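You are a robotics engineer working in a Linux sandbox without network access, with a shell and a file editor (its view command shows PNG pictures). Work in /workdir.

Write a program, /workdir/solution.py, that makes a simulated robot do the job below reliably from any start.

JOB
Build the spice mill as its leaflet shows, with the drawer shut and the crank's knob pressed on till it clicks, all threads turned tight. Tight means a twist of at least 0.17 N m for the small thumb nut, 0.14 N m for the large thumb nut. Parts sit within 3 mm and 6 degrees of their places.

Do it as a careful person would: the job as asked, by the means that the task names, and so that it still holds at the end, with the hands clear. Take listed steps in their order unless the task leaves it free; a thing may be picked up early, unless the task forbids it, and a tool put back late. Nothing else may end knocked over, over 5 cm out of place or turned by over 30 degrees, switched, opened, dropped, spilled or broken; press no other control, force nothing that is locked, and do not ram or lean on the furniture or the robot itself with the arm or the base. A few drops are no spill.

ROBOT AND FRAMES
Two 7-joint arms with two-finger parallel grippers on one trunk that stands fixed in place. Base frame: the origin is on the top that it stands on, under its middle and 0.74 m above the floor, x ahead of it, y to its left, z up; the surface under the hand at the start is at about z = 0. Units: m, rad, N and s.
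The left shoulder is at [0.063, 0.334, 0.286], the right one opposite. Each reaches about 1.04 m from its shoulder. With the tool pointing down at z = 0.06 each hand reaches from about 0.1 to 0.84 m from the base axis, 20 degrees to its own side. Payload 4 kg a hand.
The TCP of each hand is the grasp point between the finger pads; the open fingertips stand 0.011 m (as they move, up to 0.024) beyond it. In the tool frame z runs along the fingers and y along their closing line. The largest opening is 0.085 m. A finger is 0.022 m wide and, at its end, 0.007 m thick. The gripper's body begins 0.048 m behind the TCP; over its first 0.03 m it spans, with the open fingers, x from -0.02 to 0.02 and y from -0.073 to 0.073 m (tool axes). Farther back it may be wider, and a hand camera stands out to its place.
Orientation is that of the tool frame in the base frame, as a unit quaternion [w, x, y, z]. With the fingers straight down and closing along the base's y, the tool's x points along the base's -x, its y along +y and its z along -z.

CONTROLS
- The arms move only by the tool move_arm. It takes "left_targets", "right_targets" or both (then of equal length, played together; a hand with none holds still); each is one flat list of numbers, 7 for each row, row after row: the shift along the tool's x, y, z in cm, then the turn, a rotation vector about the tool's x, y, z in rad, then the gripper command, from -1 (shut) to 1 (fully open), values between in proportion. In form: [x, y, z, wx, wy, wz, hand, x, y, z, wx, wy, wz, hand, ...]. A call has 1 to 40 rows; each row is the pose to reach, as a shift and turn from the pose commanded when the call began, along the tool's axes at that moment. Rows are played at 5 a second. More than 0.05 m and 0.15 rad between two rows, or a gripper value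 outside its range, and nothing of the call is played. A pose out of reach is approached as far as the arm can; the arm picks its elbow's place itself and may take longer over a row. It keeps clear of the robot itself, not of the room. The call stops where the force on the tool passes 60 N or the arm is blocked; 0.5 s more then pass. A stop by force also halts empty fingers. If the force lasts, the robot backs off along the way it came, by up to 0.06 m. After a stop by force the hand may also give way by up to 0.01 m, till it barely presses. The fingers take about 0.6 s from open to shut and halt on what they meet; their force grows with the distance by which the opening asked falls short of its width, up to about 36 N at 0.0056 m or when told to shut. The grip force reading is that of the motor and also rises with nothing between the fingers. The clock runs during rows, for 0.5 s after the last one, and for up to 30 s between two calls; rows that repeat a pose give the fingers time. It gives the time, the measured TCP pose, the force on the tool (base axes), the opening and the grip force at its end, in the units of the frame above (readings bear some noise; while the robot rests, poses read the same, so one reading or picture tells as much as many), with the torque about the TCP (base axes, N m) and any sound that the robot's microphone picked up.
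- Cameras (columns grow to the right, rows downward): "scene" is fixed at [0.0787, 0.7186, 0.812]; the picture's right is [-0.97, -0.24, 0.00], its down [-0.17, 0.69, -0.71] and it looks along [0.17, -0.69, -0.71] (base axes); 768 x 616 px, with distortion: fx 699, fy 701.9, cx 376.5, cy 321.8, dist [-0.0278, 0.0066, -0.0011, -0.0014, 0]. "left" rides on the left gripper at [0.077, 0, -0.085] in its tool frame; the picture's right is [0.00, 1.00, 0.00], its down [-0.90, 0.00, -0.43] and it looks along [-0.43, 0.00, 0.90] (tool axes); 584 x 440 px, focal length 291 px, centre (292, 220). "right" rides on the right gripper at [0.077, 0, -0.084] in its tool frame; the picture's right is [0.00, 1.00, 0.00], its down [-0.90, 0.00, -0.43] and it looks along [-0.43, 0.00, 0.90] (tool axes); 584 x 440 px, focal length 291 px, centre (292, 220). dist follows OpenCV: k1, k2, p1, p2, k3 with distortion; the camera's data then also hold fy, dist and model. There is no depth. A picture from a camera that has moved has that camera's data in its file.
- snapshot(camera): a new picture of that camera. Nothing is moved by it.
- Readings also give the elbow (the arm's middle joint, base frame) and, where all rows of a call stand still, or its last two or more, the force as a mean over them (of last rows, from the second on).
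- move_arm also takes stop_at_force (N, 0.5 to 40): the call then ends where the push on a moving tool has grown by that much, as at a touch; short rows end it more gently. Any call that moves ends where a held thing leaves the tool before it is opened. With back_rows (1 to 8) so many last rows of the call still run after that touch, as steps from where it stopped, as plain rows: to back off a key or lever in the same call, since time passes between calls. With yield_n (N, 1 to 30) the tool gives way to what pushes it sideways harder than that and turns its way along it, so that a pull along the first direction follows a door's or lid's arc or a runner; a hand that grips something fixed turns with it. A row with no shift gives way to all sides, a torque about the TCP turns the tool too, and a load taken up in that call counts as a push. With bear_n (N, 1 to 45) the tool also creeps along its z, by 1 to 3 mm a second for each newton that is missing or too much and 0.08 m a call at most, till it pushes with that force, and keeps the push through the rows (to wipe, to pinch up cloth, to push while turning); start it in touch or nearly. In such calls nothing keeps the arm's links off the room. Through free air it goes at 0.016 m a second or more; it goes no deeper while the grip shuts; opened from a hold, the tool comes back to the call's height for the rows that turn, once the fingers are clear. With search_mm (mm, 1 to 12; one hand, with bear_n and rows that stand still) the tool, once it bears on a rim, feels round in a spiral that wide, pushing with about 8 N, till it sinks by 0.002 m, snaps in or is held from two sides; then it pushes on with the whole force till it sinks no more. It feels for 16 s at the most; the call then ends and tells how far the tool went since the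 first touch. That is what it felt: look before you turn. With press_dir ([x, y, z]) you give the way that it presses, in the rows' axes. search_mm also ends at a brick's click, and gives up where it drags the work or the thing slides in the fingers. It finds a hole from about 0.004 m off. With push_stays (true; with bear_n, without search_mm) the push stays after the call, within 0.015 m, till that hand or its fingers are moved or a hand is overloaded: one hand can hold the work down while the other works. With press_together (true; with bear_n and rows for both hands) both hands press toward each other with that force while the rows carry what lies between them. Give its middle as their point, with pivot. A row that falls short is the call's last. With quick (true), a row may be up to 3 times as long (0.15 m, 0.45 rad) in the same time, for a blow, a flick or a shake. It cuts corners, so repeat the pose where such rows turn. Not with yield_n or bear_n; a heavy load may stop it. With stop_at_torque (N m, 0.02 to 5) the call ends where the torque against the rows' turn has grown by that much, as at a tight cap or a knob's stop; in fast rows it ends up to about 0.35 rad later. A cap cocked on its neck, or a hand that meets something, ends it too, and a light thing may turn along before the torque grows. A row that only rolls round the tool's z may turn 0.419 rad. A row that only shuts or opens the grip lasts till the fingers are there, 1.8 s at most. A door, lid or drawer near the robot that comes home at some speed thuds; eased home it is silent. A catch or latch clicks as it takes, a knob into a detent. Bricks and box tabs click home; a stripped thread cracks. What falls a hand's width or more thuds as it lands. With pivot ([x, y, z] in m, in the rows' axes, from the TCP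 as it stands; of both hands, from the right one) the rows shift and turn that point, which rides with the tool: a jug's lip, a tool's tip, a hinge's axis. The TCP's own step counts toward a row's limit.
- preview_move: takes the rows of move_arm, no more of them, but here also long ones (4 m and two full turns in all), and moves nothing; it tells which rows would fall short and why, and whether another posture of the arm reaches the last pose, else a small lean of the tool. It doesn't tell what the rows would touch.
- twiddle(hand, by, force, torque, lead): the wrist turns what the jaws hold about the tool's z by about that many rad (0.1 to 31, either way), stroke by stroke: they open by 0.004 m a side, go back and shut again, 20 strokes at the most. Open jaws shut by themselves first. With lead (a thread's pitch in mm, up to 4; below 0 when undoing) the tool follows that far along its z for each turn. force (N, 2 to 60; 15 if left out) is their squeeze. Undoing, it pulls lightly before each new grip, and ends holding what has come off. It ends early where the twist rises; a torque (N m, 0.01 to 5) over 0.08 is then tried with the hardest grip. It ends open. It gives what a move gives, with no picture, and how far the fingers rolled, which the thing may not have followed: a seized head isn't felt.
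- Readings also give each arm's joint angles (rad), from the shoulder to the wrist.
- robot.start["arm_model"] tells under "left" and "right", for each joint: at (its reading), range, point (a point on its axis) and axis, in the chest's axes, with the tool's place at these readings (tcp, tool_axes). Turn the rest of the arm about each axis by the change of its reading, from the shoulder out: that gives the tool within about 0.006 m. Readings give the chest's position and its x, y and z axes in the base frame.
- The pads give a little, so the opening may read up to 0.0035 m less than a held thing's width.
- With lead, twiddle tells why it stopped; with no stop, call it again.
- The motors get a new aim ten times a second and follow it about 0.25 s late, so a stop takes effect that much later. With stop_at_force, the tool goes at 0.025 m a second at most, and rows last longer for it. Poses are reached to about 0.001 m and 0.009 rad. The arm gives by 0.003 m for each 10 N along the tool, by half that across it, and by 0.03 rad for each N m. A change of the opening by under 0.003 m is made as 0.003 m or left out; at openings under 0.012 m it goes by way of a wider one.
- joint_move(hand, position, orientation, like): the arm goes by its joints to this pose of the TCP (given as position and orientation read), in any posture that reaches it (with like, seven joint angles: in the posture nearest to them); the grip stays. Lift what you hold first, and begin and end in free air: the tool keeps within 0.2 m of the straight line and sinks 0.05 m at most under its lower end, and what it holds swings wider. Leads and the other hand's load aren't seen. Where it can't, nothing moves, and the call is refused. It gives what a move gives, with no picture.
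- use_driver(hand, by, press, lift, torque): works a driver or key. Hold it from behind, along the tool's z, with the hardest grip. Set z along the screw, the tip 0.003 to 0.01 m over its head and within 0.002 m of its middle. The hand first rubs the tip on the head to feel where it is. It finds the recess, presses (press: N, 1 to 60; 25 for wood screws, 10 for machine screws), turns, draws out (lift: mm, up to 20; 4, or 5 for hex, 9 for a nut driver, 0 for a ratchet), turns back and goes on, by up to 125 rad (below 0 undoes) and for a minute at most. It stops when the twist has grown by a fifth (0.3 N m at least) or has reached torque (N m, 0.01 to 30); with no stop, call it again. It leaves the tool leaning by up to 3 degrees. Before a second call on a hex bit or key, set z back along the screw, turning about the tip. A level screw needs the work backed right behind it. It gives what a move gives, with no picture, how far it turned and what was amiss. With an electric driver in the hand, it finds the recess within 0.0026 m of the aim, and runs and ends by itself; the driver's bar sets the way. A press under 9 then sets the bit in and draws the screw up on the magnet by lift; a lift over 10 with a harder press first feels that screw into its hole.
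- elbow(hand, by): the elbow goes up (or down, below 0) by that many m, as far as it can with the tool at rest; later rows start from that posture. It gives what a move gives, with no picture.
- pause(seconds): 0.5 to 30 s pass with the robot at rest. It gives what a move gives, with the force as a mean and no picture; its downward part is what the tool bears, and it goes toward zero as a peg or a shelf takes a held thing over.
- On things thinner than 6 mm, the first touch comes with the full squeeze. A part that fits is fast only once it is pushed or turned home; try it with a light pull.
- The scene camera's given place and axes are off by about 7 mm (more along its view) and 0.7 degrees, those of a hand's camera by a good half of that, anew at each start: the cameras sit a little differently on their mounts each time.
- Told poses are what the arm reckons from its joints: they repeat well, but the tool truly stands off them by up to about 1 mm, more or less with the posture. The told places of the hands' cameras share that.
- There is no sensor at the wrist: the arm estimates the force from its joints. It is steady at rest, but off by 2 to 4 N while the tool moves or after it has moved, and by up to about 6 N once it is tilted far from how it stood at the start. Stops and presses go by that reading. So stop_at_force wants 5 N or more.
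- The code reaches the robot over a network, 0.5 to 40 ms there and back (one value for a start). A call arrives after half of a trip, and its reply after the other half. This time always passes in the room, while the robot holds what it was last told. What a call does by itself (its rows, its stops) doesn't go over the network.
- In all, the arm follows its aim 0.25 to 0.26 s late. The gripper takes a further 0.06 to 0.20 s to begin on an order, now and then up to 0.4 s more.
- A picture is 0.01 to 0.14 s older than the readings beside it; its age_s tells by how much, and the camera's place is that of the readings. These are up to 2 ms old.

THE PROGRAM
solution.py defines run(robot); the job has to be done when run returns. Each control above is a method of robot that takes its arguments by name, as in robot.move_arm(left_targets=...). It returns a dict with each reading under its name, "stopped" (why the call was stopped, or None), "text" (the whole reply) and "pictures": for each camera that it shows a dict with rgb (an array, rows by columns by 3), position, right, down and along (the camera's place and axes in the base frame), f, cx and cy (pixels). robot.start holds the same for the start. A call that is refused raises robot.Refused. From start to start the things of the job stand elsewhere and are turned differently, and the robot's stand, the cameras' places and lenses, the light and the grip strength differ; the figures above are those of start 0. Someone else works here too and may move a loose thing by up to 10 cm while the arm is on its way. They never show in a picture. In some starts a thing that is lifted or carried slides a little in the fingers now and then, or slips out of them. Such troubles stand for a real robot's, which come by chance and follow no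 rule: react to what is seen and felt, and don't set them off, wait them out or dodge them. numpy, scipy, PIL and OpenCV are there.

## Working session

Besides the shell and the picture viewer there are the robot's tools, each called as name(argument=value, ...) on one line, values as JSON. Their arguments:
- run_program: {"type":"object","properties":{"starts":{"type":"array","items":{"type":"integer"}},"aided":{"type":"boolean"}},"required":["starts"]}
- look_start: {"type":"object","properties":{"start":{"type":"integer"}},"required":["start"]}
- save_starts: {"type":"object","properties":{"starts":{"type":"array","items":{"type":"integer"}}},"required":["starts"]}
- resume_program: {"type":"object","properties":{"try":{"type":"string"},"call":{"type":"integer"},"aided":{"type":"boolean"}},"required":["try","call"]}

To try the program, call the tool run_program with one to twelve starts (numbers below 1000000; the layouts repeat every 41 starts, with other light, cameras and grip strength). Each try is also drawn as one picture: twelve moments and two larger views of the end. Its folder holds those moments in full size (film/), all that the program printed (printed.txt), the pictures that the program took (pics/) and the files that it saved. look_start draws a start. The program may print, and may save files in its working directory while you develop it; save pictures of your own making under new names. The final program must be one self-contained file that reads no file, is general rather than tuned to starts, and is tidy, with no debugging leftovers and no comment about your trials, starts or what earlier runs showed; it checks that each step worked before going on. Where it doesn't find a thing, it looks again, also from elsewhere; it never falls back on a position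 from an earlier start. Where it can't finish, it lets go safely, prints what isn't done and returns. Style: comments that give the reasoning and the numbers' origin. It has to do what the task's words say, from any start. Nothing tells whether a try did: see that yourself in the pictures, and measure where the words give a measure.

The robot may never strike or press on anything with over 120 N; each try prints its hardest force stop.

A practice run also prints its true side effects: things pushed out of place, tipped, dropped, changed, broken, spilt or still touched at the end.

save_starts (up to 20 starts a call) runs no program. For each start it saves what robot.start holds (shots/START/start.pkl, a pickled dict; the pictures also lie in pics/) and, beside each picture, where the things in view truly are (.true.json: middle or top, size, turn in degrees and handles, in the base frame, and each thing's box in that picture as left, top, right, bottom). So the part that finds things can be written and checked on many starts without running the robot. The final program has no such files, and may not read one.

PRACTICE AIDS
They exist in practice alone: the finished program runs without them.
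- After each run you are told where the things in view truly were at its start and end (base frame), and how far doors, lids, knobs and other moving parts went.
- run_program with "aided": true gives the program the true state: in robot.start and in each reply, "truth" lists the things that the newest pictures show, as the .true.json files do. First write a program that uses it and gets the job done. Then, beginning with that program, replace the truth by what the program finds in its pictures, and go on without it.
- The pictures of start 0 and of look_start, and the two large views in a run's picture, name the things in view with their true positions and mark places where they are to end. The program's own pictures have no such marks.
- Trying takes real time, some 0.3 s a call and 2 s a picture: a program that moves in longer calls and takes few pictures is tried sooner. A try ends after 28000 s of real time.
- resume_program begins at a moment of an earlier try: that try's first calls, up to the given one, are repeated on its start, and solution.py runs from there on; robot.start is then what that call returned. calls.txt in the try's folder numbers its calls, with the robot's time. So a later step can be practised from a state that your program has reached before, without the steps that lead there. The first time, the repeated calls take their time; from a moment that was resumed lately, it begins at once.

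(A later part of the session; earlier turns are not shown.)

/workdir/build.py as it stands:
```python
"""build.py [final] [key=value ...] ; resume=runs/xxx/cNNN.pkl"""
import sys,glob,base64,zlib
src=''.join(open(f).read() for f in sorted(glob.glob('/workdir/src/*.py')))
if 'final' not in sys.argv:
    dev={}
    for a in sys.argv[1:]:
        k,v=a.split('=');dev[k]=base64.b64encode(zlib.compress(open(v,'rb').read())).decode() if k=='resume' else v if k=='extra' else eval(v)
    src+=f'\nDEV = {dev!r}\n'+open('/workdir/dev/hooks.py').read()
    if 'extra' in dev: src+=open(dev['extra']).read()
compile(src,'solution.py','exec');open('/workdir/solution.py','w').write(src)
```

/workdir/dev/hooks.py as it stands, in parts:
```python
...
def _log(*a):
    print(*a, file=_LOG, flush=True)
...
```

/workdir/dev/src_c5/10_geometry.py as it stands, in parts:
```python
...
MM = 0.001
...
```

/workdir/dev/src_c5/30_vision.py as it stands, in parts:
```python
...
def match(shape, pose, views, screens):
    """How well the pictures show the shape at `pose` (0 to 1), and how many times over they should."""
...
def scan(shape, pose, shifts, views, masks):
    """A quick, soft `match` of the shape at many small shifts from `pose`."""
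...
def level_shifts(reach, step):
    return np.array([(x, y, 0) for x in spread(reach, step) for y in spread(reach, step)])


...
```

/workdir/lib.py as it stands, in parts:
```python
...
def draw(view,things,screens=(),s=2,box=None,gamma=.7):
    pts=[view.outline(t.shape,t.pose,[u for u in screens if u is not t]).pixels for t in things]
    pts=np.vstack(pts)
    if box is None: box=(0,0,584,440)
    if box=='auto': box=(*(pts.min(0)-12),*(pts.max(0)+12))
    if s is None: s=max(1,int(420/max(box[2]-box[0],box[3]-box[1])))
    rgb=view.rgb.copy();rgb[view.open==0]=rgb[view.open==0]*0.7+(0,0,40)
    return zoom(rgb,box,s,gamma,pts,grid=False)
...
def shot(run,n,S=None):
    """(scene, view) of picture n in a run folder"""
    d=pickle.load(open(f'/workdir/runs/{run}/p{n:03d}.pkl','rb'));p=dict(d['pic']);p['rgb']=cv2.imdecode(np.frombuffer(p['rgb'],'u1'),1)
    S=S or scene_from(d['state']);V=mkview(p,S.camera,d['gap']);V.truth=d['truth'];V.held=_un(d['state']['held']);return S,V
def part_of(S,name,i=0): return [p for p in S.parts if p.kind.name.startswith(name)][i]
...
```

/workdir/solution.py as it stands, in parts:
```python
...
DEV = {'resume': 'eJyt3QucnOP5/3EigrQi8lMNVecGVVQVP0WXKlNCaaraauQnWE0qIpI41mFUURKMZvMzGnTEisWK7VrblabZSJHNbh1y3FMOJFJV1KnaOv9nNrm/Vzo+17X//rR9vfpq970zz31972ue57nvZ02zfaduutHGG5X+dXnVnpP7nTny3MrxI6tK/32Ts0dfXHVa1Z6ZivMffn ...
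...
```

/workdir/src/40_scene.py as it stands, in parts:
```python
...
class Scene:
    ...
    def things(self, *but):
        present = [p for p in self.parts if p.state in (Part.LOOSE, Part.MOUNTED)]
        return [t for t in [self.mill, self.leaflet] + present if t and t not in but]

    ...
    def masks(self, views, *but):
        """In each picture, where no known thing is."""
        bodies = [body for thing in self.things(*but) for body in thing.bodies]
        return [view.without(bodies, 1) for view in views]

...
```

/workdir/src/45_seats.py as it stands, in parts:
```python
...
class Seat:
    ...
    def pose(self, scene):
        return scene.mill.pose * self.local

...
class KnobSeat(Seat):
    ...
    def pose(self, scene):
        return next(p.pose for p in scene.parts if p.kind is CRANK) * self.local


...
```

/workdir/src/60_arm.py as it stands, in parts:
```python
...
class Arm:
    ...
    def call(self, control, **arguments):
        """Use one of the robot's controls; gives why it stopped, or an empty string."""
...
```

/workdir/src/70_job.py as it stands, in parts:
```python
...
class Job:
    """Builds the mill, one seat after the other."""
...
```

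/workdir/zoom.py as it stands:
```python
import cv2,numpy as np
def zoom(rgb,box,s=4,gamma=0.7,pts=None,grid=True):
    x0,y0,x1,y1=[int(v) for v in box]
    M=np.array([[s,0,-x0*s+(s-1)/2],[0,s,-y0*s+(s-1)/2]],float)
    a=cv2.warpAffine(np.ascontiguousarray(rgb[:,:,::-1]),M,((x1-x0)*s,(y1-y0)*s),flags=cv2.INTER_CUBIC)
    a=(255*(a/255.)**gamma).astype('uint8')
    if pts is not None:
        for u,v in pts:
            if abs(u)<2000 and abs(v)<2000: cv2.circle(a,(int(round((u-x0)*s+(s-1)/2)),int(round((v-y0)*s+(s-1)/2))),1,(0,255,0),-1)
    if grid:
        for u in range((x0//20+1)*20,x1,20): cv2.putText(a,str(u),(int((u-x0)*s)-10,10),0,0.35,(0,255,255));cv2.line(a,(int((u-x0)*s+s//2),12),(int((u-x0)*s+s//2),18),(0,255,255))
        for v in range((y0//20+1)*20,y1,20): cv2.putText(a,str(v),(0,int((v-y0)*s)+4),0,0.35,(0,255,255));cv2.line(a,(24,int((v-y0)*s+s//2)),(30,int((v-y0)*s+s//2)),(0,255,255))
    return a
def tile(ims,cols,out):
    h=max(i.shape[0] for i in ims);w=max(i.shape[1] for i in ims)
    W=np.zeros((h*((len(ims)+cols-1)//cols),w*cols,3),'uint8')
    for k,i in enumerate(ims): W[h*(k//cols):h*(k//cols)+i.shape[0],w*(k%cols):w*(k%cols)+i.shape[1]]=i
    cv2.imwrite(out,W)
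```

```bash
cd /workdir && grep -v '^  [0-9]* t' runs/023_start22/log.txt | cut -c1-200; grep -i 'crack\|snap' runs/023_start22/log.txt | cut -c1-200; cat runs/023_start22/printed.txt | tail -5
```

```text
TRUTH [('small thu', [0.099, 0.094, 0.007], -9.0), ('small thu', [0.345, -0.135, 0.125], -125.0), ('large thu', [0.384, -0.248, 0.007], 168.0)]
TQ start 0.69 [-0.05, 0.04, -0.06] 0.1
TQ back 2.122 [0.14, 0.23, 0.24] 0.0
TRUTH [('small thu', [0.099, 0.094, 0.007], -9.0), ('small thu', [0.345, -0.135, 0.125], -125.0), ('large thu', [0.384, -0.248, 0.007], 168.0)]
TQ shut 2.118 [0.06, 0.21, 0.23] 32.9
TQ 0 2.09 [-0.03, 0.43, 0.28] 33.1
TQ 1 2.048 [0.1, -0.01, 0.36] 33.0
TQ 2 2.0 [0.07, 0.41, 0.34] 33.1
TQ 3 1.969 [0.22, 0.09, 0.4] 32.6
TRUTH [('small thu', [0.099, 0.094, 0.007], -9.0), ('small thu', [0.345, -0.135, 0.125], -126.0), ('large thu', [0.384, -0.248, 0.007], 168.0)]
TQ 4 1.926 [-0.04, 0.35, 0.22] 33.0
TQ 5 1.885 [-0.02, 0.29, 0.16] 32.6
TQ 6 1.842 [0.17, 0.48, 0.12] 32.4
TQ 7 1.799 [0.13, 0.13, -0.02] 33.3
TQ 8 1.765 [-0.05, 0.19, 0.15] 33.1
TRUTH [('small thu', [0.099, 0.094, 0.007], -9.0), ('small thu', [0.345, -0.135, 0.125], -126.0), ('large thu', [0.384, -0.248, 0.007], 168.0)]
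TQ 9 1.727 [-0.21, 0.19, 0.34] 33.1
TQ 10 1.687 [-0.01, 0.36, 0.28] 33.2
TQ 11 1.651 [0.05, -0.02, 0.21] 33.3
TQ 12 1.605 [0.05, 0.26, 0.27] 33.1
TQ 13 1.565 [0.03, 0.46, 0.3] 33.2
TQ 14 1.525 [-0.02, 0.42, 0.21] 33.1
TQ 15 1.484 [-0.28, 0.03, 0.24] 33.1
TQ 16 1.439 [-0.19, -0.15, 0.14] 33.1
TQ 17 1.402 [-0.14, 0.19, 0.09] 33.1
TQ 18 1.367 [-0.11, 0.09, 0.09] 32.7
TQ 19 1.324 [-0.2, -0.04, 0.07] 33.2
TQ 20 1.281 [-0.12, 0.21, 0.09] 32.5
TQ 21 1.243 [-0.07, 0.17, 0.04] 33.5
TQ 22 1.205 [0.01, 0.09, 0.14] 32.9
TQ 23 1.165 [0.01, 0.28, 0.22] 33.2
TQ 24 1.126 [0.2, 0.5, 0.18] 33.3
TQ 25 1.089 [-0.1, 0.36, 0.4] 32.9
TQ 26 1.05 [-0.05, 0.25, 0.32] 32.4
TQ 27 1.006 [-0.2, 0.34, 0.25] 32.8
TQ 28 0.967 [-0.1, 0.44, -0.06] 32.5
TQ 29 0.926 [-0.05, 0.32, 0.12] 32.9
TRUTH [('small thu', [0.099, 0.094, 0.007], -9.0), ('small thu', [0.345, -0.135, 0.125], -128.0), ('large thu', [0.384, -0.248, 0.007], 168.0)]
TQ open 0.918 [-0.09, 0.25, -0.01] 0.2
TRUTH [('small thu', [0.099, 0.094, 0.007], -9.0), ('small thu', [0.345, -0.135, 0.125], -128.0), ('large thu', [0.384, -0.248, 0.007], 168.0)]
```

```bash
cd /workdir && cat > dev/x3.py <<'EOF'

def run(robot):
    J = Job(robot); arm = J.arm; S = J.scene
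    def tr():
        R = robot.snapshot(camera='right')
        T = R['truth'] if isinstance(R['truth'], list) else R['truth']['things']
        _log('TRUTH', [(t['name'][:9], t['centre'], t.get('yaw')) for t in T if ('nut' in t['name'] or 'crank' == t['name']) and t['centre'][2] > .05])
    try:
        arm.opening = arm.gap
        tr()
        for tq in (0.09, 0.12, 0.15, 0.17, 0.2, 0.22, 0.25, 0.3, 0.4, 0.6):
            for k in range(2):
                s = arm.call('twiddle', hand='right', by=25 if tq < .1 else 4, force=15, torque=tq, lead=DEV['lead'])
                _log('TW', tq, arm.heard, [l for l in arm.reply['text'].split('\n') if not l.startswith(('left_', 'right', 'chest', 'clock'))]); tr()
                if s or tq > .1: break
    except Exception:
        _log(_tb.format_exc())
EOF
python build.py resume=runs/022_start22/c226.pkl extra=dev/x3.py lead=1.0
```

```text
(no output)
```

resume_program(try="runs/022_start22", call=232, aided=true)

```text
start 22: the program ran to its end; ended at 810 s after 21 calls; force stops 0; side effects: none; picture: runs/024_start22/film.png
truly, at the start (base frame, m): mill drawer middle [0.227, 0.093, 0.019], turned -161.0 degrees; lower burr middle [0.483, -0.241, 0.007], turned -134.0 degrees; copper bush middle [0.174, -0.244, 0.005], turned 81.0 degrees; upper burr middle [0.114, -0.076, 0.051], turned -129.0 degrees; green burr ring middle [0.303, -0.25, 0.018], turned -162.0 degrees; hopper middle [0.365, 0.174, 0.023], turned -94.0 degrees; pillar middle [0.252, -0.108, 0.018], turned -16.0 degrees; red fibre washer middle [0.191, 0.181, 0.004], turned 158.0 degrees; pillar middle [0.425, -0.373, 0.018], turned 159.0 degrees; red fibre washer middle [0.086, 0.182, 0.004], turned -62.0 degrees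; hopper lid middle [0.519, 0.247, 0.011], turned 167.0 degrees; crank middle [0.487, -0.131, 0.014], turned 98.0 degrees; steel collar middle [0.235, -0.006, 0.004], turned -41.0 degrees; small thumb nut middle [0.099, 0.094, 0.007], turned -9.0 degrees; small thumb nut middle [0.458, 0.107, 0.007], turned -135.0 degrees; large thumb nut middle [0.384, -0.248, 0.007], turned 168.0 degrees
truly, at the end (base frame, m): mill drawer middle [0.335, -0.057, 0.031], turned -89.0 degrees; lower burr middle [0.345, -0.057, 0.073], turned -134.0 degrees; upper burr middle [0.345, -0.057, 0.132], turned -90.0 degrees; green burr ring middle [0.344, -0.058, 0.084], turned -164.0 degrees; hopper middle [0.346, -0.057, 0.125], turned -90.0 degrees; pillar middle [0.345, 0.021, 0.084], turned -15.0 degrees; red fibre washer middle [0.346, -0.135, 0.114], turned 113.0 degrees; pillar middle [0.345, -0.136, 0.084], turned 164.0 degrees; red fibre washer middle [0.345, 0.021, 0.115], turned -1.0 degrees; hopper lid middle [0.519, 0.247, 0.011], turned 167.0 degrees; crank middle [0.487, -0.131, 0.014], turned 98.0 degrees; steel collar middle [0.235, -0.006, 0.004], turned -41.0 degrees; small thumb nut middle [0.099, 0.094, 0.007], turned -9.0 degrees; small thumb nut middle [0.345, -0.135, 0.125], turned -131.0 degrees; large thumb nut middle [0.384, -0.248, 0.007], turned 168.0 degrees; crank knob middle [0.455, -0.028, 0.013], turned -173.0 degrees
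```

```bash
cd /workdir && grep -v '^  [0-9]* t' runs/024_start22/log.txt | cut -c1-300; python build.py resume=runs/022_start22/c389.pkl extra=dev/x3.py lead=1.25
```

```text
TRUTH [('small thu', [0.345, -0.135, 0.128], 54.0)]
TW 0.09  ['fingers rolled: 15.045', 'strokes: 7', 'stopped: the twist at the wrist rose to the torque asked for']
TRUTH [('small thu', [0.345, -0.135, 0.125], -121.0)]
TW 0.12  ['fingers rolled: 0.0', 'strokes: 2', 'stopped: the twist at the wrist rose to the torque asked for']
TRUTH [('small thu', [0.345, -0.135, 0.125], -122.0)]
TW 0.15  ['fingers rolled: 0.017', 'strokes: 2', 'stopped: the twist at the wrist rose to the torque asked for']
TRUTH [('small thu', [0.345, -0.135, 0.125], -123.0)]
TW 0.17  ['fingers rolled: 0.035', 'strokes: 2', 'stopped: the twist at the wrist rose to the torque asked for']
TRUTH [('small thu', [0.345, -0.135, 0.125], -125.0)]
TW 0.2  ['fingers rolled: 0.035', 'strokes: 2', 'stopped: the twist at the wrist rose to the torque asked for']
TRUTH [('small thu', [0.345, -0.135, 0.125], -127.0)]
TW 0.22  ['fingers rolled: 0.017', 'strokes: 2', 'stopped: the twist at the wrist rose to the torque asked for']
TRUTH [('small thu', [0.345, -0.135, 0.125], -128.0)]
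TW 0.25  ['fingers rolled: 0.908', 'strokes: 4', 'stopped: the twist at the wrist rose to the torque asked for']
TRUTH [('small thu', [0.345, -0.135, 0.125], -128.0)]
TW 0.3  ['fingers rolled: 3.089', 'strokes: 4', 'stopped: the twist at the wrist rose to the torque asked for']
TRUTH [('small thu', [0.345, -0.135, 0.125], -129.0)]
TW 0.4  ['fingers rolled: 3.997', 'strokes: 3']
TRUTH [('small thu', [0.345, -0.135, 0.125], -130.0)]
TW 0.6  ['fingers rolled: 3.997', 'strokes: 3']
TRUTH [('small thu', [0.345, -0.135, 0.125], -131.0)]
```

resume_program(try="runs/022_start22", call=396, aided=true)

```text
start 22: the program ran to its end; ended at 1408 s after 21 calls; force stops 0; side effects: none; picture: runs/025_start22/film.png
truly, at the start (base frame, m): mill drawer middle [0.227, 0.093, 0.019], turned -161.0 degrees; lower burr middle [0.483, -0.241, 0.007], turned -134.0 degrees; copper bush middle [0.174, -0.244, 0.005], turned 81.0 degrees; upper burr middle [0.114, -0.076, 0.051], turned -129.0 degrees; green burr ring middle [0.303, -0.25, 0.018], turned -162.0 degrees; hopper middle [0.365, 0.174, 0.023], turned -94.0 degrees; pillar middle [0.252, -0.108, 0.018], turned -16.0 degrees; red fibre washer middle [0.191, 0.181, 0.004], turned 158.0 degrees; pillar middle [0.425, -0.373, 0.018], turned 159.0 degrees; red fibre washer middle [0.086, 0.182, 0.004], turned -62.0 degrees; hopper lid middle [0.519, 0.247, 0.011], turned 167.0 degrees; crank middle [0.487, -0.131, 0.014], turned 98.0 degrees; steel collar middle [0.235, -0.006, 0.004], turned -41.0 degrees; small thumb nut middle [0.099, 0.094, 0.007], turned -9.0 degrees; small thumb nut middle [0.458, 0.107, 0.007], turned -135.0 degrees; large thumb nut middle [0.384, -0.248, 0.007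], turned 168.0 degrees
truly, at the end (base frame, m): mill drawer middle [0.335, -0.057, 0.031], turned -89.0 degrees; green burr ring middle [0.345, -0.058, 0.084], turned -164.0 degrees; hopper middle [0.345, -0.057, 0.125], turned -90.0 degrees; pillar middle [0.345, 0.021, 0.084], turned -14.0 degrees; red fibre washer middle [0.345, -0.135, 0.114], turned 113.0 degrees; pillar middle [0.345, -0.136, 0.084], turned 164.0 degrees; red fibre washer middle [0.345, 0.021, 0.114], turned -2.0 degrees; hopper lid middle [0.346, -0.057, 0.153], turned 167.0 degrees; crank middle [0.345, -0.098, 0.18], turned -91.0 degrees; steel collar middle [0.345, -0.057, 0.187], turned -65.0 degrees; small thumb nut middle [0.345, 0.021, 0.125], turned -33.0 degrees; small thumb nut middle [0.345, -0.135, 0.125], turned -127.0 degrees; large thumb nut middle [0.345, -0.057, 0.199], turned 171.0 degrees; crank knob middle [0.455, -0.028, 0.013], turned -173.0 degrees; spice mill leaflet middle [0.629, -0.057, 0.133], turned -90.0 degrees; white spacer middle [0.26, 0.563, 0.014], turned -90.0 degrees
```

```bash
cd /workdir && grep -v '^  [0-9]* t' runs/025_start22/log.txt | cut -c1-300
```

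```text
TRUTH [('crank', [0.345, -0.098, 0.179], -91.0), ('small thu', [0.345, 0.021, 0.125], -33.0), ('small thu', [0.345, -0.135, 0.125], -127.0), ('large thu', [0.345, -0.057, 0.199], -45.0)]
TW 0.09  ['fingers rolled: 2.077', 'strokes: 3', 'stopped: the twist at the wrist rose to the torque asked for']
TRUTH [('crank', [0.345, -0.098, 0.18], -91.0), ('small thu', [0.345, 0.021, 0.125], -33.0), ('small thu', [0.345, -0.135, 0.125], -127.0), ('large thu', [0.345, -0.057, 0.199], -170.0)]
TW 0.12  ['fingers rolled: 0.017', 'strokes: 2', 'stopped: the twist at the wrist rose to the torque asked for']
TRUTH [('crank', [0.345, -0.098, 0.18], -91.0), ('small thu', [0.345, 0.021, 0.125], -33.0), ('small thu', [0.345, -0.135, 0.125], -127.0), ('large thu', [0.345, -0.057, 0.199], -175.0)]
TW 0.15  ['fingers rolled: 0.035', 'strokes: 2', 'stopped: the twist at the wrist rose to the torque asked for']
TRUTH [('crank', [0.345, -0.098, 0.18], -91.0), ('small thu', [0.345, 0.021, 0.125], -33.0), ('small thu', [0.345, -0.135, 0.125], -127.0), ('large thu', [0.345, -0.057, 0.199], -178.0)]
TW 0.17  ['fingers rolled: 0.035', 'strokes: 2', 'stopped: the twist at the wrist rose to the torque asked for']
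TRUTH [('crank', [0.345, -0.098, 0.18], -91.0), ('small thu', [0.345, 0.021, 0.125], -33.0), ('small thu', [0.345, -0.135, 0.125], -127.0), ('large thu', [0.345, -0.057, 0.199], 179.0)]
TW 0.2  ['fingers rolled: 0.035', 'strokes: 2', 'stopped: the twist at the wrist rose to the torque asked for']
TRUTH [('crank', [0.345, -0.098, 0.18], -91.0), ('small thu', [0.345, 0.021, 0.125], -33.0), ('small thu', [0.345, -0.135, 0.125], -127.0), ('large thu', [0.345, -0.057, 0.199], 176.0)]
TW 0.22  ['fingers rolled: 0.035', 'strokes: 2', 'stopped: the twist at the wrist rose to the torque asked for']
TRUTH [('crank', [0.345, -0.098, 0.18], -91.0), ('small thu', [0.345, 0.021, 0.125], -33.0), ('small thu', [0.345, -0.135, 0.125], -127.0), ('large thu', [0.345, -0.057, 0.199], 172.0)]
TW 0.25  ['fingers rolled: 0.017', 'strokes: 2', 'stopped: the twist at the wrist rose to the torque asked for']
TRUTH [('crank', [0.345, -0.098, 0.18], -91.0), ('small thu', [0.345, 0.021, 0.125], -33.0), ('small thu', [0.345, -0.135, 0.125], -127.0), ('large thu', [0.345, -0.057, 0.199], 171.0)]
TW 0.3  ['fingers rolled: 0.017', 'strokes: 2', 'stopped: the twist at the wrist rose to the torque asked for']
TRUTH [('crank', [0.345, -0.098, 0.18], -91.0), ('small thu', [0.345, 0.021, 0.125], -33.0), ('small thu', [0.345, -0.135, 0.125], -127.0), ('large thu', [0.345, -0.057, 0.199], 171.0)]
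TW 0.4  ['fingers rolled: 0.017', 'strokes: 2', 'stopped: the twist at the wrist rose to the torque asked for']
TRUTH [('crank', [0.345, -0.098, 0.18], -91.0), ('small thu', [0.345, 0.021, 0.125], -33.0), ('small thu', [0.345, -0.135, 0.125], -127.0), ('large thu', [0.345, -0.057, 0.199], 171.0)]
TW 0.6  ['fingers rolled: 3.997', 'strokes: 6']
TRUTH [('crank', [0.345, -0.098, 0.18], -91.0), ('small thu', [0.345, 0.021, 0.125], -33.0), ('small thu', [0.345, -0.135, 0.125], -127.0), ('large thu', [0.345, -0.057, 0.199], 171.0)]
```

```bash
cd /workdir && for s in 17 22; do ./LL 022_start$s '==== 7 place' '==== 8 place' 200; done
```

```text
==== 7 place hopper call 167 t 362
MOVE hopper seat cost 0.65 hold 80.0 from [351.0,-317.3,44.7] yaw 3.142 lean -0.650 to [397.3,-556.9,147.2] yaw -3.130 lean -0.650
  168 t366.3 joint_move  [351.4,-317.3,290.1] yaw -3.140 lean 0.004 F[1.6,-0.4,0.5] g70.4  
  169 t369.4  [349.5,-317.2,104.6] yaw -3.138 lean -0.654 n13 err [-1.5,0.1,-0.1] 0.006 F[-1.0,-3.4,-1.1] g85.3  
  170 PIC
refit hopper q 0.79 moved [0.4,1.1,0.0] 0.001 
  171 t370.5  [351.4,-315.9,104.4] yaw 3.136 lean -0.649 n2 err [0.0,0.3,-0.3] 0.006 F[-1.8,-3.3,-1.0] g85.3  
  172 t374.1 S10 [351.3,-316.0,44.4] yaw 3.133 lean -0.647 n15 err [-0.1,0.2,-0.3] 0.009 F[0.5,-1.3,0.4] g85.3  
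  173 t375.5  [351.4,-316.1,44.4] yaw 3.133 lean -0.647 n1 err [0.0,0.1,-0.3] 0.009 F[0.2,-1.1,0.4] g79.9  
  174 t376.4  [351.8,-316.5,64.7] yaw 3.133 lean -0.647 n2 err [0.4,-0.3,0.0] 0.009 F[-1.0,-3.0,-3.7] g79.9  
  175 t380.1  [398.1,-555.8,295.2] yaw -3.126 lean -0.652 n16 err [0.8,1.1,0.5] 0.005 F[-0.2,-3.0,-2.5] g79.9  
  176 t381.1  [397.4,-556.8,258.8] yaw -3.137 lean -0.649 n2 err [0.1,0.4,-0.3] 0.002 F[-0.3,-2.8,-3.6] g79.9  
  177 PIC
take_aim shift [0.1,-0.2,-0.7] slid [-0.1,0.5,-0.1] turn [-0.004,0.006,0.01] 
  178 t389.7 S7 [397.5,-557.9,175.3] yaw -3.137 lean -0.649 n40 err [0.2,-0.1,-0.3] 0.006 F[-0.2,-2.7,-3.3] g79.9  
  179 t392.1 S7 [397.1,-557.5,162.3] yaw -3.137 lean -0.649 n15 err [-0.2,0.3,16.8] 0.006 F[-0.7,-2.0,-4.0] g79.9  TOUCH 9 (
  180 t396.6 {'bear_n': 9,'press_dir': [0.6,0.01,0.8],'search_mm': 2} [398.5,-556.2,147.0] yaw -3.139 lean -0.652 n8 err [1.4,1.3,-15.3] 0.003 F[-0.5,-2.5,-3.7] g79.9  stopped in row 8 (right hand): i
  181 t397.6 S7 [398.5,-556.2,147.0] yaw -3.139 lean -0.649 n2 err [0.3,-0.0,1.5] 0.005 F[-1.0,-2.4,1.5] g79.9  
let_go [1.1,1.4,102.2] yaw 1.571 up [0.005,-0.001,1.0]
  182 t398.9  [398.5,-556.2,147.1] yaw -3.139 lean -0.649 n1 err [0.3,-0.0,1.6] 0.005 F[-0.4,-2.6,-1.3] g85.3  
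  183 t399.8  [398.5,-556.3,165.1] yaw -3.140 lean -0.643 n2 err [0.3,-0.1,-0.4] 0.004 F[-0.5,-2.1,-1.8] g85.3  
  184 t400.8  [397.9,-556.1,195.5] yaw -3.138 lean -0.645 n2 err [-0.3,0.1,-0.0] 0.002 F[-0.5,-2.7,-1.5] g85.3  
  185 PIC
along_seat hopper q 0.72 off [0.1,0.7,-1.0] yaw -0.000 
  186 t403.4  [398.1,-556.8,290.2] yaw 3.142 lean -0.004 n10 err [0.2,-0.7,0.2] 0.005 F[1.2,-1.3,0.2] g85.3  
==== 8 place washer call 186 t 403
==== 7 place hopper call 159 t 355
MOVE hopper seat cost 0.66 hold 80.0 from [361.9,173.9,44.7] yaw 3.142 lean 0.650 to [341.8,-57.1,147.2] yaw -3.078 lean 0.650
  160 t357.7 joint_move  [361.6,141.7,289.6] yaw -3.136 lean -0.004 F[1.3,0.1,-1.4] g69.8  
  161 t360.8  [363.1,173.6,104.6] yaw 3.135 lean 0.649 n13 err [1.2,-0.3,-0.1] 0.006 F[-0.3,-0.1,-0.3] g85.3  
  162 PIC
refit hopper q 0.88 moved [0.9,0.1,0.0] 0.001 
  163 t361.8  [363.2,174.4,104.9] yaw -3.140 lean 0.658 n2 err [0.4,0.3,0.2] 0.008 F[0.2,-0.8,0.5] g85.3  
  164 t365.4 S10 [363.6,174.6,45.1] yaw -3.140 lean 0.658 n15 err [0.8,0.5,0.4] 0.008 F[0.9,0.0,-0.6] g85.3  
  165 t366.8  [363.5,174.4,45.1] yaw -3.140 lean 0.658 n1 err [0.7,0.3,0.4] 0.008 F[1.1,0.5,-1.0] g79.6  
  166 t367.7  [363.2,174.2,64.9] yaw -3.142 lean 0.658 n2 err [0.4,0.1,0.2] 0.008 F[0.9,-0.8,-3.6] g79.6  
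  167 t371.0  [342.2,-57.3,294.8] yaw -3.080 lean 0.645 n14 err [0.4,-0.2,0.1] 0.005 F[0.3,-1.3,-2.9] g79.6  
  168 t371.9  [342.4,-56.6,260.1] yaw -3.072 lean 0.658 n2 err [-0.1,0.4,0.3] 0.004 F[0.0,-0.1,-2.8] g79.6  
  169 PIC
take_aim shift [0.5,-0.1,0.1] slid [-0.9,-0.0,-2.6] turn [0.0,0.01,-0.002] 
  170 t380.6 S7 [343.4,-56.7,178.8] yaw -3.072 lean 0.658 n40 err [0.7,0.5,-0.1] 0.005 F[0.2,1.0,-3.3] g79.6  
  171 t384.1 S7 [343.4,-56.6,149.4] yaw -3.072 lean 0.658 n15 err [0.7,0.6,0.6] 0.005 F[0.5,-0.8,-3.6] g79.6  
let_go [1.1,0.5,102.1] yaw 1.575 up [0.002,-0.0,1.0]
  172 t385.2  [343.4,-56.5,149.6] yaw -3.072 lean 0.658 n1 err [0.7,0.7,0.8] 0.005 F[0.4,-1.1,-0.6] g85.3  
  173 t386.1  [342.7,-57.3,169.2] yaw -3.072 lean 0.658 n2 err [-0.0,-0.1,0.4] 0.005 F[0.0,-0.4,-0.6] g85.3  
  174 t387.0  [342.7,-56.6,198.8] yaw -3.081 lean 0.666 n2 err [-0.0,0.6,-0.0] 0.008 F[-0.3,-0.5,0.1] g85.3  
  175 PIC
along_seat hopper q 0.85 off [1.0,0.1,-0.7] yaw -0.001 
  176 t390.0  [343.4,-56.4,290.4] yaw -3.080 lean -0.008 n11 err [0.7,0.2,0.4] 0.009 F[0.5,-1.0,-1.1] g85.3  
==== 8 place washer call 176 t 390
```

```bash
cd /workdir && ./LL 022_start7 '==== 7 place' '==== 8 place' 170 | grep -v joint_move | cut -c1-150 | head -130
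```

```text
==== 7 place hopper call 191 t 456
MOVE hopper seat cost 0.69 hold 80.0 from [464.1,-58.5,44.7] yaw 2.356 lean -0.650 to [397.4,-308.2,147.2] yaw 2.762 lean -0.650
  193 t464.2  [463.2,-58.0,104.3] yaw 2.356 lean -0.654 n13 err [-0.9,0.5,-0.4] 0.004 F[-0.3,-3.0,0.0] g85.2  
  194 PIC
refit hopper q 0.00 moved None None 
  195 t467.5  [450.2,-58.2,290.5] yaw 2.353 lean -0.001 n13 err [0.2,-0.2,0.5] 0.004 F[-0.9,-0.1,0.3] g85.2  
HUNT hopper [462.1,-56.5,0.0] yaw 1.164 up [0.0,0.0,1.0]
  196 t468.2  [450.2,-58.2,290.4] yaw 2.353 lean -0.001 n1 err [0.2,-0.2,0.4] 0.004 F[-1.0,0.0,0.3] g85.2  
  198 PIC
  199 t470.2  [490.2,-113.1,299.4] yaw 2.353 lean -0.001 n1 err [-0.3,0.5,0.0] 0.000 F[-0.3,1.1,-1.5] g85.2  
  201 PIC
search hopper floor 0.000 q 0.15 [479.1,-52.9,0.0] yaw 1.339 up [0.0,0.0,1.0] 
  202 t478.3  [490.3,-0.0,300.2] yaw -2.362 lean -0.002 n1 err [0.1,-0.1,0.0] 0.000 F[1.8,-1.4,-0.6] g85.2  
  204 PIC
search hopper floor 0.000 q 0.20 [471.2,-39.7,0.0] yaw 1.086 up [0.0,0.0,1.0] (4.1s)
  205 t488.2  [406.0,0.4,299.8] yaw -0.793 lean 0.002 n1 err [0.0,0.1,-0.1] 0.000 F[1.3,-1.8,-1.5] g85.2  
  207 PIC
  208 t493.3  [480.0,-57.1,299.9] yaw 0.299 lean -0.001 n1 err [-0.2,0.2,0.0] 0.000 F[-1.1,0.1,-1.2] g85.2  
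  210 PIC
  211 t511.3  [489.9,-306.7,299.7] yaw 0.299 lean -0.002 n1 err [0.0,0.0,-0.1] 0.000 F[0.0,-0.6,-0.5] g85.2  
  213 PIC
  214 t514.3  [469.8,-527.2,300.2] yaw 0.299 lean -0.003 n1 err [0.0,0.3,0.0] 0.000 F[-0.5,0.3,-1.3] g85.2  
  216 PIC
  217 t526.1  [250.5,-557.4,300.4] yaw -2.845 lean 0.002 n1 err [0.0,0.0,-0.1] 0.000 F[-0.6,-1.4,0.0] g85.2  
  219 PIC
  220 t530.5  [258.4,-306.4,299.9] yaw -2.845 lean -0.000 n1 err [0.2,-0.2,0.1] 0.003 F[0.8,-1.7,-2.1] g85.2  
  222 PIC
search hopper floor 0.000 q 0.18 [471.0,-38.8,0.0] yaw 1.082 up [0.0,0.0,1.0] (12.4s)
search hopper floor 0.066 q 0.00 None 
along_seat hopper q 0.02 off [0.1,0.0,62.0] yaw -0.023 
  223 t547.3  [240.2,-37.1,299.9] yaw -2.845 lean -0.001 n1 err [0.3,-0.5,0.0] 0.003 F[0.4,-2.7,-0.2] g85.2  
  225 PIC
  226 t556.6  [480.1,-57.1,299.4] yaw -0.603 lean 0.003 n1 err [-0.2,0.1,0.1] 0.000 F[-1.6,-0.5,-0.3] g85.2  
  228 PIC
  229 t559.6  [490.0,-307.0,300.0] yaw -0.603 lean -0.003 n1 err [0.0,0.6,-0.4] 0.002 F[0.6,0.5,-0.8] g85.2  
  231 PIC
  232 t562.6  [470.1,-527.5,300.0] yaw -0.752 lean -0.004 n1 err [0.1,0.4,0.2] 0.000 F[-0.6,-0.4,-0.9] g85.2  
  234 PIC
  235 t571.5  [249.6,-557.1,299.7] yaw 2.545 lean 0.002 n1 err [0.2,0.0,-0.1] 0.000 F[1.2,-2.1,-0.5] g85.2  
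  237 PIC
  238 t575.9  [258.7,-306.1,300.2] yaw 2.540 lean 0.001 n1 err [0.2,-0.2,0.1] 0.002 F[0.1,-1.9,0.7] g85.2  
  240 PIC
search hopper floor 0.000 q 0.85 [462.4,-56.2,0.0] yaw 1.163 up [0.0,0.0,1.0] (18.5s)
search hopper floor 0.066 q 0.00 None 
along_seat hopper q 0.03 off [0.0,-0.3,39.3] yaw 0.023 
MOVE hopper seat cost 0.69 hold 80.0 from [463.8,-53.7,44.7] yaw -2.094 lean -0.650 to [395.1,-304.3,147.2] yaw -1.689 lean -0.650
  242 t609.3  [463.6,-54.0,104.6] yaw -2.091 lean -0.649 n14 err [-0.2,-0.3,-0.1] 0.003 F[-0.2,-1.1,-1.1] g85.2  
  243 PIC
refit hopper q 0.72 moved [0.8,0.9,0.0] 0.008 
  244 t610.4  [464.9,-52.5,105.0] yaw -2.102 lean -0.647 n2 err [0.3,0.3,0.3] 0.003 F[0.5,-1.2,-1.3] g85.2  
  245 t614.0 S10 [464.3,-52.6,44.9] yaw -2.099 lean -0.647 n15 err [-0.3,0.2,0.2] 0.004 F[1.3,-1.2,-2.1] g85.2  
  246 t615.6  [464.4,-52.4,45.1] yaw -2.099 lean -0.647 n1 err [-0.2,0.4,0.4] 0.004 F[0.9,-1.2,-2.2] g79.2  
  247 t616.6  [464.1,-52.6,65.1] yaw -2.101 lean -0.646 n2 err [-0.5,0.2,0.4] 0.005 F[0.5,-1.5,-6.4] g79.2  
  248 t619.9  [395.0,-304.3,295.0] yaw -1.687 lean -0.655 n14 err [-0.1,0.0,0.3] 0.005 F[1.0,-0.4,-5.0] g78.8  
  249 t620.9  [395.4,-303.6,260.6] yaw -1.687 lean -0.647 n2 err [0.3,0.5,0.8] 0.004 F[2.1,-2.4,-4.6] g78.8  
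  250 PIC
take_aim shift [-0.0,0.0,-0.1] slid [-0.0,-0.3,-0.4] turn [-0.003,-0.0,-0.003] 
  251 t629.6 S7 [396.0,-303.2,177.1] yaw -1.687 lean -0.647 n40 err [0.9,0.9,0.5] 0.004 F[0.1,-1.6,-3.5] g78.8  
  252 t631.3 S7 [396.0,-303.6,175.6] yaw -1.687 lean -0.647 n15 err [0.9,0.5,29.1] 0.004 F[-0.3,-1.6,-3.5] g78.8  TOUCH 6 (
  253 t635.9 {'bear_n': 9,'press_dir': [0.6,0.0,0.8],'search_mm': 2} [398.2,-301.6,169.2] yaw -1.702 lean -0.655 n8 err [2.2,2.0,-6.4] 0.021 F[0.1,-0.
  254 t636.9 S7 [398.9,-300.9,169.4] yaw -1.690 lean -0.650 n10 err [0.4,1.1,22.9] 0.011 F[0.7,0.7,-5.7] g78.4  TOUCH 2 (
  255 t643.8 {'bear_n': 9,'press_dir': [0.6,-0.01,0.8],'search_mm': 2} [401.1,-296.9,161.5] yaw -1.693 lean -0.681 n8 err [2.2,4.0,-7.9] 0.036 F[0.5,-
  256 t644.8 S7 [400.8,-297.1,161.4] yaw -1.692 lean -0.656 n8 err [0.3,1.2,14.9] 0.011 F[0.4,-1.7,-4.7] g78.4  TOUCH 2 (
  257 t662.0 {'bear_n': 9,'press_dir': [0.61,0.0,0.79],'search_mm': 2} [400.6,-297.1,161.3] yaw -1.688 lean -0.647 n8 err [-0.2,0.0,-0.1] 0.014 F[4.3,
STIR
  258 t665.9 {'bear_n': 7,'press_dir': [0.6,-0.01,0.8]} [399.6,-297.4,161.1] yaw -1.702 lean -0.648 n17 err [-1.0,-0.3,-0.2] 0.014 F[0.6,3.0,2.8] g78.
  259 t667.1  [399.1,-298.0,161.3] yaw -1.690 lean -0.633 n3 err [4.0,6.1,-3.8] 0.022 F[9.5,10.9,-6.8] g78.4  
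  260 t668.0  [398.3,-301.9,163.5] yaw -1.692 lean -0.641 n2 err [3.2,2.2,-1.6] 0.011 F[13.4,13.9,-10.8] g78.8  
MISHAP Mishap: the hand fell short
  261 t669.0  [389.9,-312.5,246.7] yaw -1.694 lean -0.661 n15 err [-73.9,-258.8,62.0] 0.402 F[-0.5,-0.4,-6.0] g33.2  stopped in row 3 (right hand): th
MISHAP Slip: stopped in row 3 (right hand): the held thing left the tool; the commanded pose is now the measured one
  262 t670.5  [389.8,-312.7,246.8] yaw -1.693 lean -0.662 n1 err [-0.1,-0.2,0.1] 0.002 F[-0.3,-1.0,-4.9] g84.8  
  263 t673.1  [389.7,-312.4,290.6] yaw -1.691 lean 0.004 n10 err [-0.1,0.3,0.6] 0.005 F[0.7,1.3,-1.6] g84.8  
HUNT hopper [388.5,-316.0,201.7] yaw 1.561 up [0.023,0.011,1.0]
  264 t673.9  [389.7,-312.3,290.4] yaw -1.691 lean 0.003 n1 err [-0.1,0.4,0.4] 0.004 F[0.7,1.4,-1.7] g84.8  
  266 PIC
  267 t676.1  [398.8,-236.5,300.1] yaw -1.691 lean 0.003 n1 err [0.2,-0.5,0.1] 0.002 F[-0.5,-1.8,-0.8] g84.8  
  269 PIC
search hopper floor 0.000 q 0.00 None 
search hopper floor 0.066 q 0.00 None 
along_seat hopper q 0.46 off [0.3,0.6,8.3] yaw -0.019 
MOVE hopper seat cost 0.65 hold 80.0 from [395.0,-303.7,155.5] yaw 1.571 lean 0.650 to [394.7,-304.3,147.2] yaw 1.590 lean 0.650
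  271 t691.6  [394.4,-303.4,214.6] yaw 1.565 lean 0.649 n10 err [-0.6,0.3,-0.9] 0.006 F[0.0,-0.7,-0.4] g84.8  
  272 PIC
refit hopper q 0.62 moved [0.9,4.3,0.0] 0.003 
  273 t692.7  [395.9,-299.8,215.9] yaw 1.570 lean 0.651 n2 err [0.0,-0.4,0.4] 0.004 F[1.1,-0.4,-1.5] g84.8  
  274 t696.2 S10 [395.4,-300.0,156.3] yaw 1.570 lean 0.651 n15 err [-0.5,-0.6,0.8] 0.004 F[0.3,-0.2,-1.1] g84.8  
  275 t697.9  [396.4,-299.4,156.8] yaw 1.572 lean 0.651 n1 err [0.5,0.0,1.3] 0.005 F[1.8,0.8,0.9] g79.6  
  276 t698.8  [394.5,-299.8,165.5] yaw 1.569 lean 0.648 n2 err [-1.4,-0.4,-10.0] 0.004 F[3.8,2.1,-30.9] g80.0  
  277 t701.0  [395.9,-303.8,305.4] yaw 1.593 lean 0.654 n8 err [1.2,0.5,10.7] 0.005 F[-0.7,-0.9,-5.5] g80.0  
  278 t702.0  [395.1,-304.9,294.3] yaw 1.594 lean 0.653 n2 err [0.4,-0.6,-0.4] 0.005 F[1.0,-0.4,-3.4] g80.0  
  279 t702.9  [394.1,-303.8,260.8] yaw 1.592 lean 0.648 n2 err [-0.5,0.5,0.1] 0.005 F[-1.3,-1.5,-4.6] g80.0  
  280 PIC
take_aim shift [-0.1,-0.1,0.1] slid [0.2,-0.6,-3.1] turn [-0.006,0.003,-0.012] 
  281 t711.6 S7 [394.2,-303.3,182.8] yaw 1.601 lean 0.639 n40 err [0.0,0.7,3.3] 0.006 F[0.5,0.6,-3.2] g80.0  TOUCH 40 
  282 t728.7 {'bear_n': 9,'press_dir': [-0.6,0.0,0.8],'search_mm': 2} [394.8,-304.5,181.1] yaw 1.590 lean 0.642 n8 err [0.6,-1.2,-1.7] 0.015 F[2.4,1.8
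  283 t729.7 S7 [394.7,-305.9,181.2] yaw 1.601 lean 0.642 n17 err [-0.4,-1.5,31.8] 0.003 F[1.1,0.4,-4.8] g80.0  TOUCH 2 (
  284 t734.5 {'bear_n': 9,'press_dir': [-0.6,0.0,0.8],'search_mm': 2} [396.6,-305.3,175.2] yaw 1.606 lean 0.644 n8 err [1.9,0.6,-6.0] 0.007 F[-1.0,0.1
  285 t735.6 S7 [396.6,-305.3,175.2] yaw 1.604 lean 0.646 n11 err [0.3,0.0,25.8] 0.003 F[-0.3,0.3,-6.0] g80.0  TOUCH 3 (
  286 t739.8 {'bear_n': 9,'press_dir': [-0.6,0.01,0.8],'search_mm': 2} [396.0,-301.0,167.8] yaw 1.603 lean 0.652 n8 err [-0.6,4.3,-7.4] 0.006 F[0.3,-0
  287 t740.7 S7 [396.0,-301.0,167.8] yaw 1.601 lean 0.649 n9 err [-0.1,0.4,18.4] 0.005 F[0.0,-0.4,-6.1] g80.0  TOUCH 2 (
  288 t754.6 {'bear_n': 9,'press_dir': [-0.6,0.01,0.8],'search_mm': 2} [393.8,-300.6,166.7] yaw 1.595 lean 0.634 n8 err [-2.2,0.4,-1.1] 0.017 F[0.3,-0
STIR
  289 t758.6 {'bear_n': 7,'press_dir': [-0.59,0.01,0.81]} [393.7,-300.1,166.5] yaw 1.590 lean 0.637 n17 err [-0.1,0.5,-0.2] 0.006 F[-1.0,-2.1,4.6] g80
  290 t759.7  [394.1,-300.2,166.6] yaw 1.592 lean 0.633 n3 err [-0.1,3.8,-3.9] 0.013 F[-1.6,5.9,-4.7] g80.0  
  291 t760.7  [394.4,-306.0,169.9] yaw 1.592 lean 0.653 n2 err [0.2,-2.0,-0.6] 0.010 F[0.0,4.6,-6.6] g80.0  
  292 t761.8 S7 [395.1,-305.3,165.5] yaw 1.591 lean 0.654 n9 err [0.9,-1.3,16.1] 0.010 F[-2.4,2.2,-5.5] g80.0  TOUCH 3 (
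  293 t763.0  [394.2,-306.5,170.2] yaw 1.599 lean 0.648 n3 err [0.0,-2.5,0.7] 0.020 F[0.4,1.5,-6.5] g80.0  
  294 t764.3 S7 [394.1,-304.6,163.0] yaw 1.606 lean 0.644 n9 err [-0.1,-0.6,13.6] 0.013 F[-0.3,2.9,-6.0] g80.0  TOUCH 4 (
  295 t765.5  [394.4,-305.5,167.5] yaw 1.589 lean 0.647 n3 err [0.1,-1.5,0.5] 0.017 F[-1.6,1.8,-5.9] g80.0  
  296 t766.5 S7 [394.3,-305.6,165.4] yaw 1.590 lean 0.646 n9 err [0.0,-1.6,16.0] 0.016 F[-1.0,1.9,-7.0] g80.0  TOUCH 2 (
  297 t767.6  [394.4,-305.5,169.4] yaw 1.609 lean 0.645 n3 err [0.3,-1.5,-0.0] 0.021 F[-2.6,-1.6,-4.9] g80.0  
  298 t769.0 S7 [394.5,-303.8,161.5] yaw 1.612 lean 0.644 n9 err [0.4,0.2,12.1] 0.018 F[-1.4,-1.2,-4.3] g80.0  TOUCH 4 (
  299 t772.1 {'bear_n': 9,'press_dir': [-0.6,0.0,0.8],'search_mm': 2} [394.3,-306.3,153.2] yaw 1.609 lean 0.649 n8 err [-0.2,-2.5,-8.3] 0.008 F[-0.8,-
  300 t773.5 S7 [394.1,-306.8,153.2] yaw 1.612 lean 0.644 n4 err [0.1,-0.2,3.8] 0.018 F[0.4,0.2,-3.7] g80.0  TOUCH 4 (
  301 t775.6 {'bear_n': 45,'press_dir': [-0.6,0.0,0.8]} [395.2,-305.5,122.2] yaw 1.648 lean 0.646 n8 err [1.1,1.3,-31.0] 0.036 F[-1.7,0.9,14.5] g78.4 
  302 t777.8 {'bear_n': 3,'press_dir': [-0.6,0.01,0.8]} [394.5,-305.9,122.4] yaw 1.645 lean 0.644 n8 err [-0.7,-0.4,0.2] 0.003 F[2.3,1.3,-1.1] g78.4  
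let_go [0.5,-1.9,74.6] yaw 1.613 up [-0.003,-0.001,1.0]
  303 t778.7  [394.0,-306.4,121.0] yaw 1.631 lean 0.646 n1 err [-0.5,-0.5,-1.4] 0.014 F[0.8,-0.9,-1.3] g85.2  
  304 t779.7  [394.2,-306.6,141.0] yaw 1.631 lean 0.645 n2 err [-0.3,-0.7,-1.4] 0.014 F[-0.3,-1.4,-3.4] g85.2  
  305 t780.6  [394.1,-305.7,173.3] yaw 1.640 lean 0.644 n2 err [-0.4,0.2,0.9] 0.005 F[-0.9,-1.9,-2.3] g85.2  
  306 PIC
along_seat hopper q 0.83 off [0.2,-0.9,-1.9] yaw -0.009 
  307 t783.3  [395.4,-306.4,289.4] yaw 1.646 lean -0.001 n10 err [1.3,-0.7,-0.6] 0.008 F[-1.9,-1.0,-2.4] g85.2  
==== 8 place washer call 307 t 783
```

```bash
cd /workdir && export OMP_NUM_THREADS=1 OPENBLAS_NUM_THREADS=1 && cat > t30.py <<'EOF'
exec(open('lib.py').read())
S,V=shot('022_start7',194);p=part_of(S,'hopper')
print(p.pose.p,p.pose.yaw,p.state)
m=S.masks([V],p)
sh=level_shifts(8*MM,MM)
sc=scan(p.kind,p.pose,sh,[V],m);print(sc.max(),sh[sc.argmax()])
print(match(p.kind,p.pose,[V],S.things(p)))
tile([draw(V,[p],S.things(),s=1),np.dstack([m[0]*255]*3).astype('u1')],2,'v/a.png')
EOF
python t30.py
```

```text
[ 0.462 -0.057  0.   ] 1.163544204521458 0
0.0 [-0.008 -0.008  0.   ]
(np.float64(0.6119783743442013), np.float64(1.0))
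```

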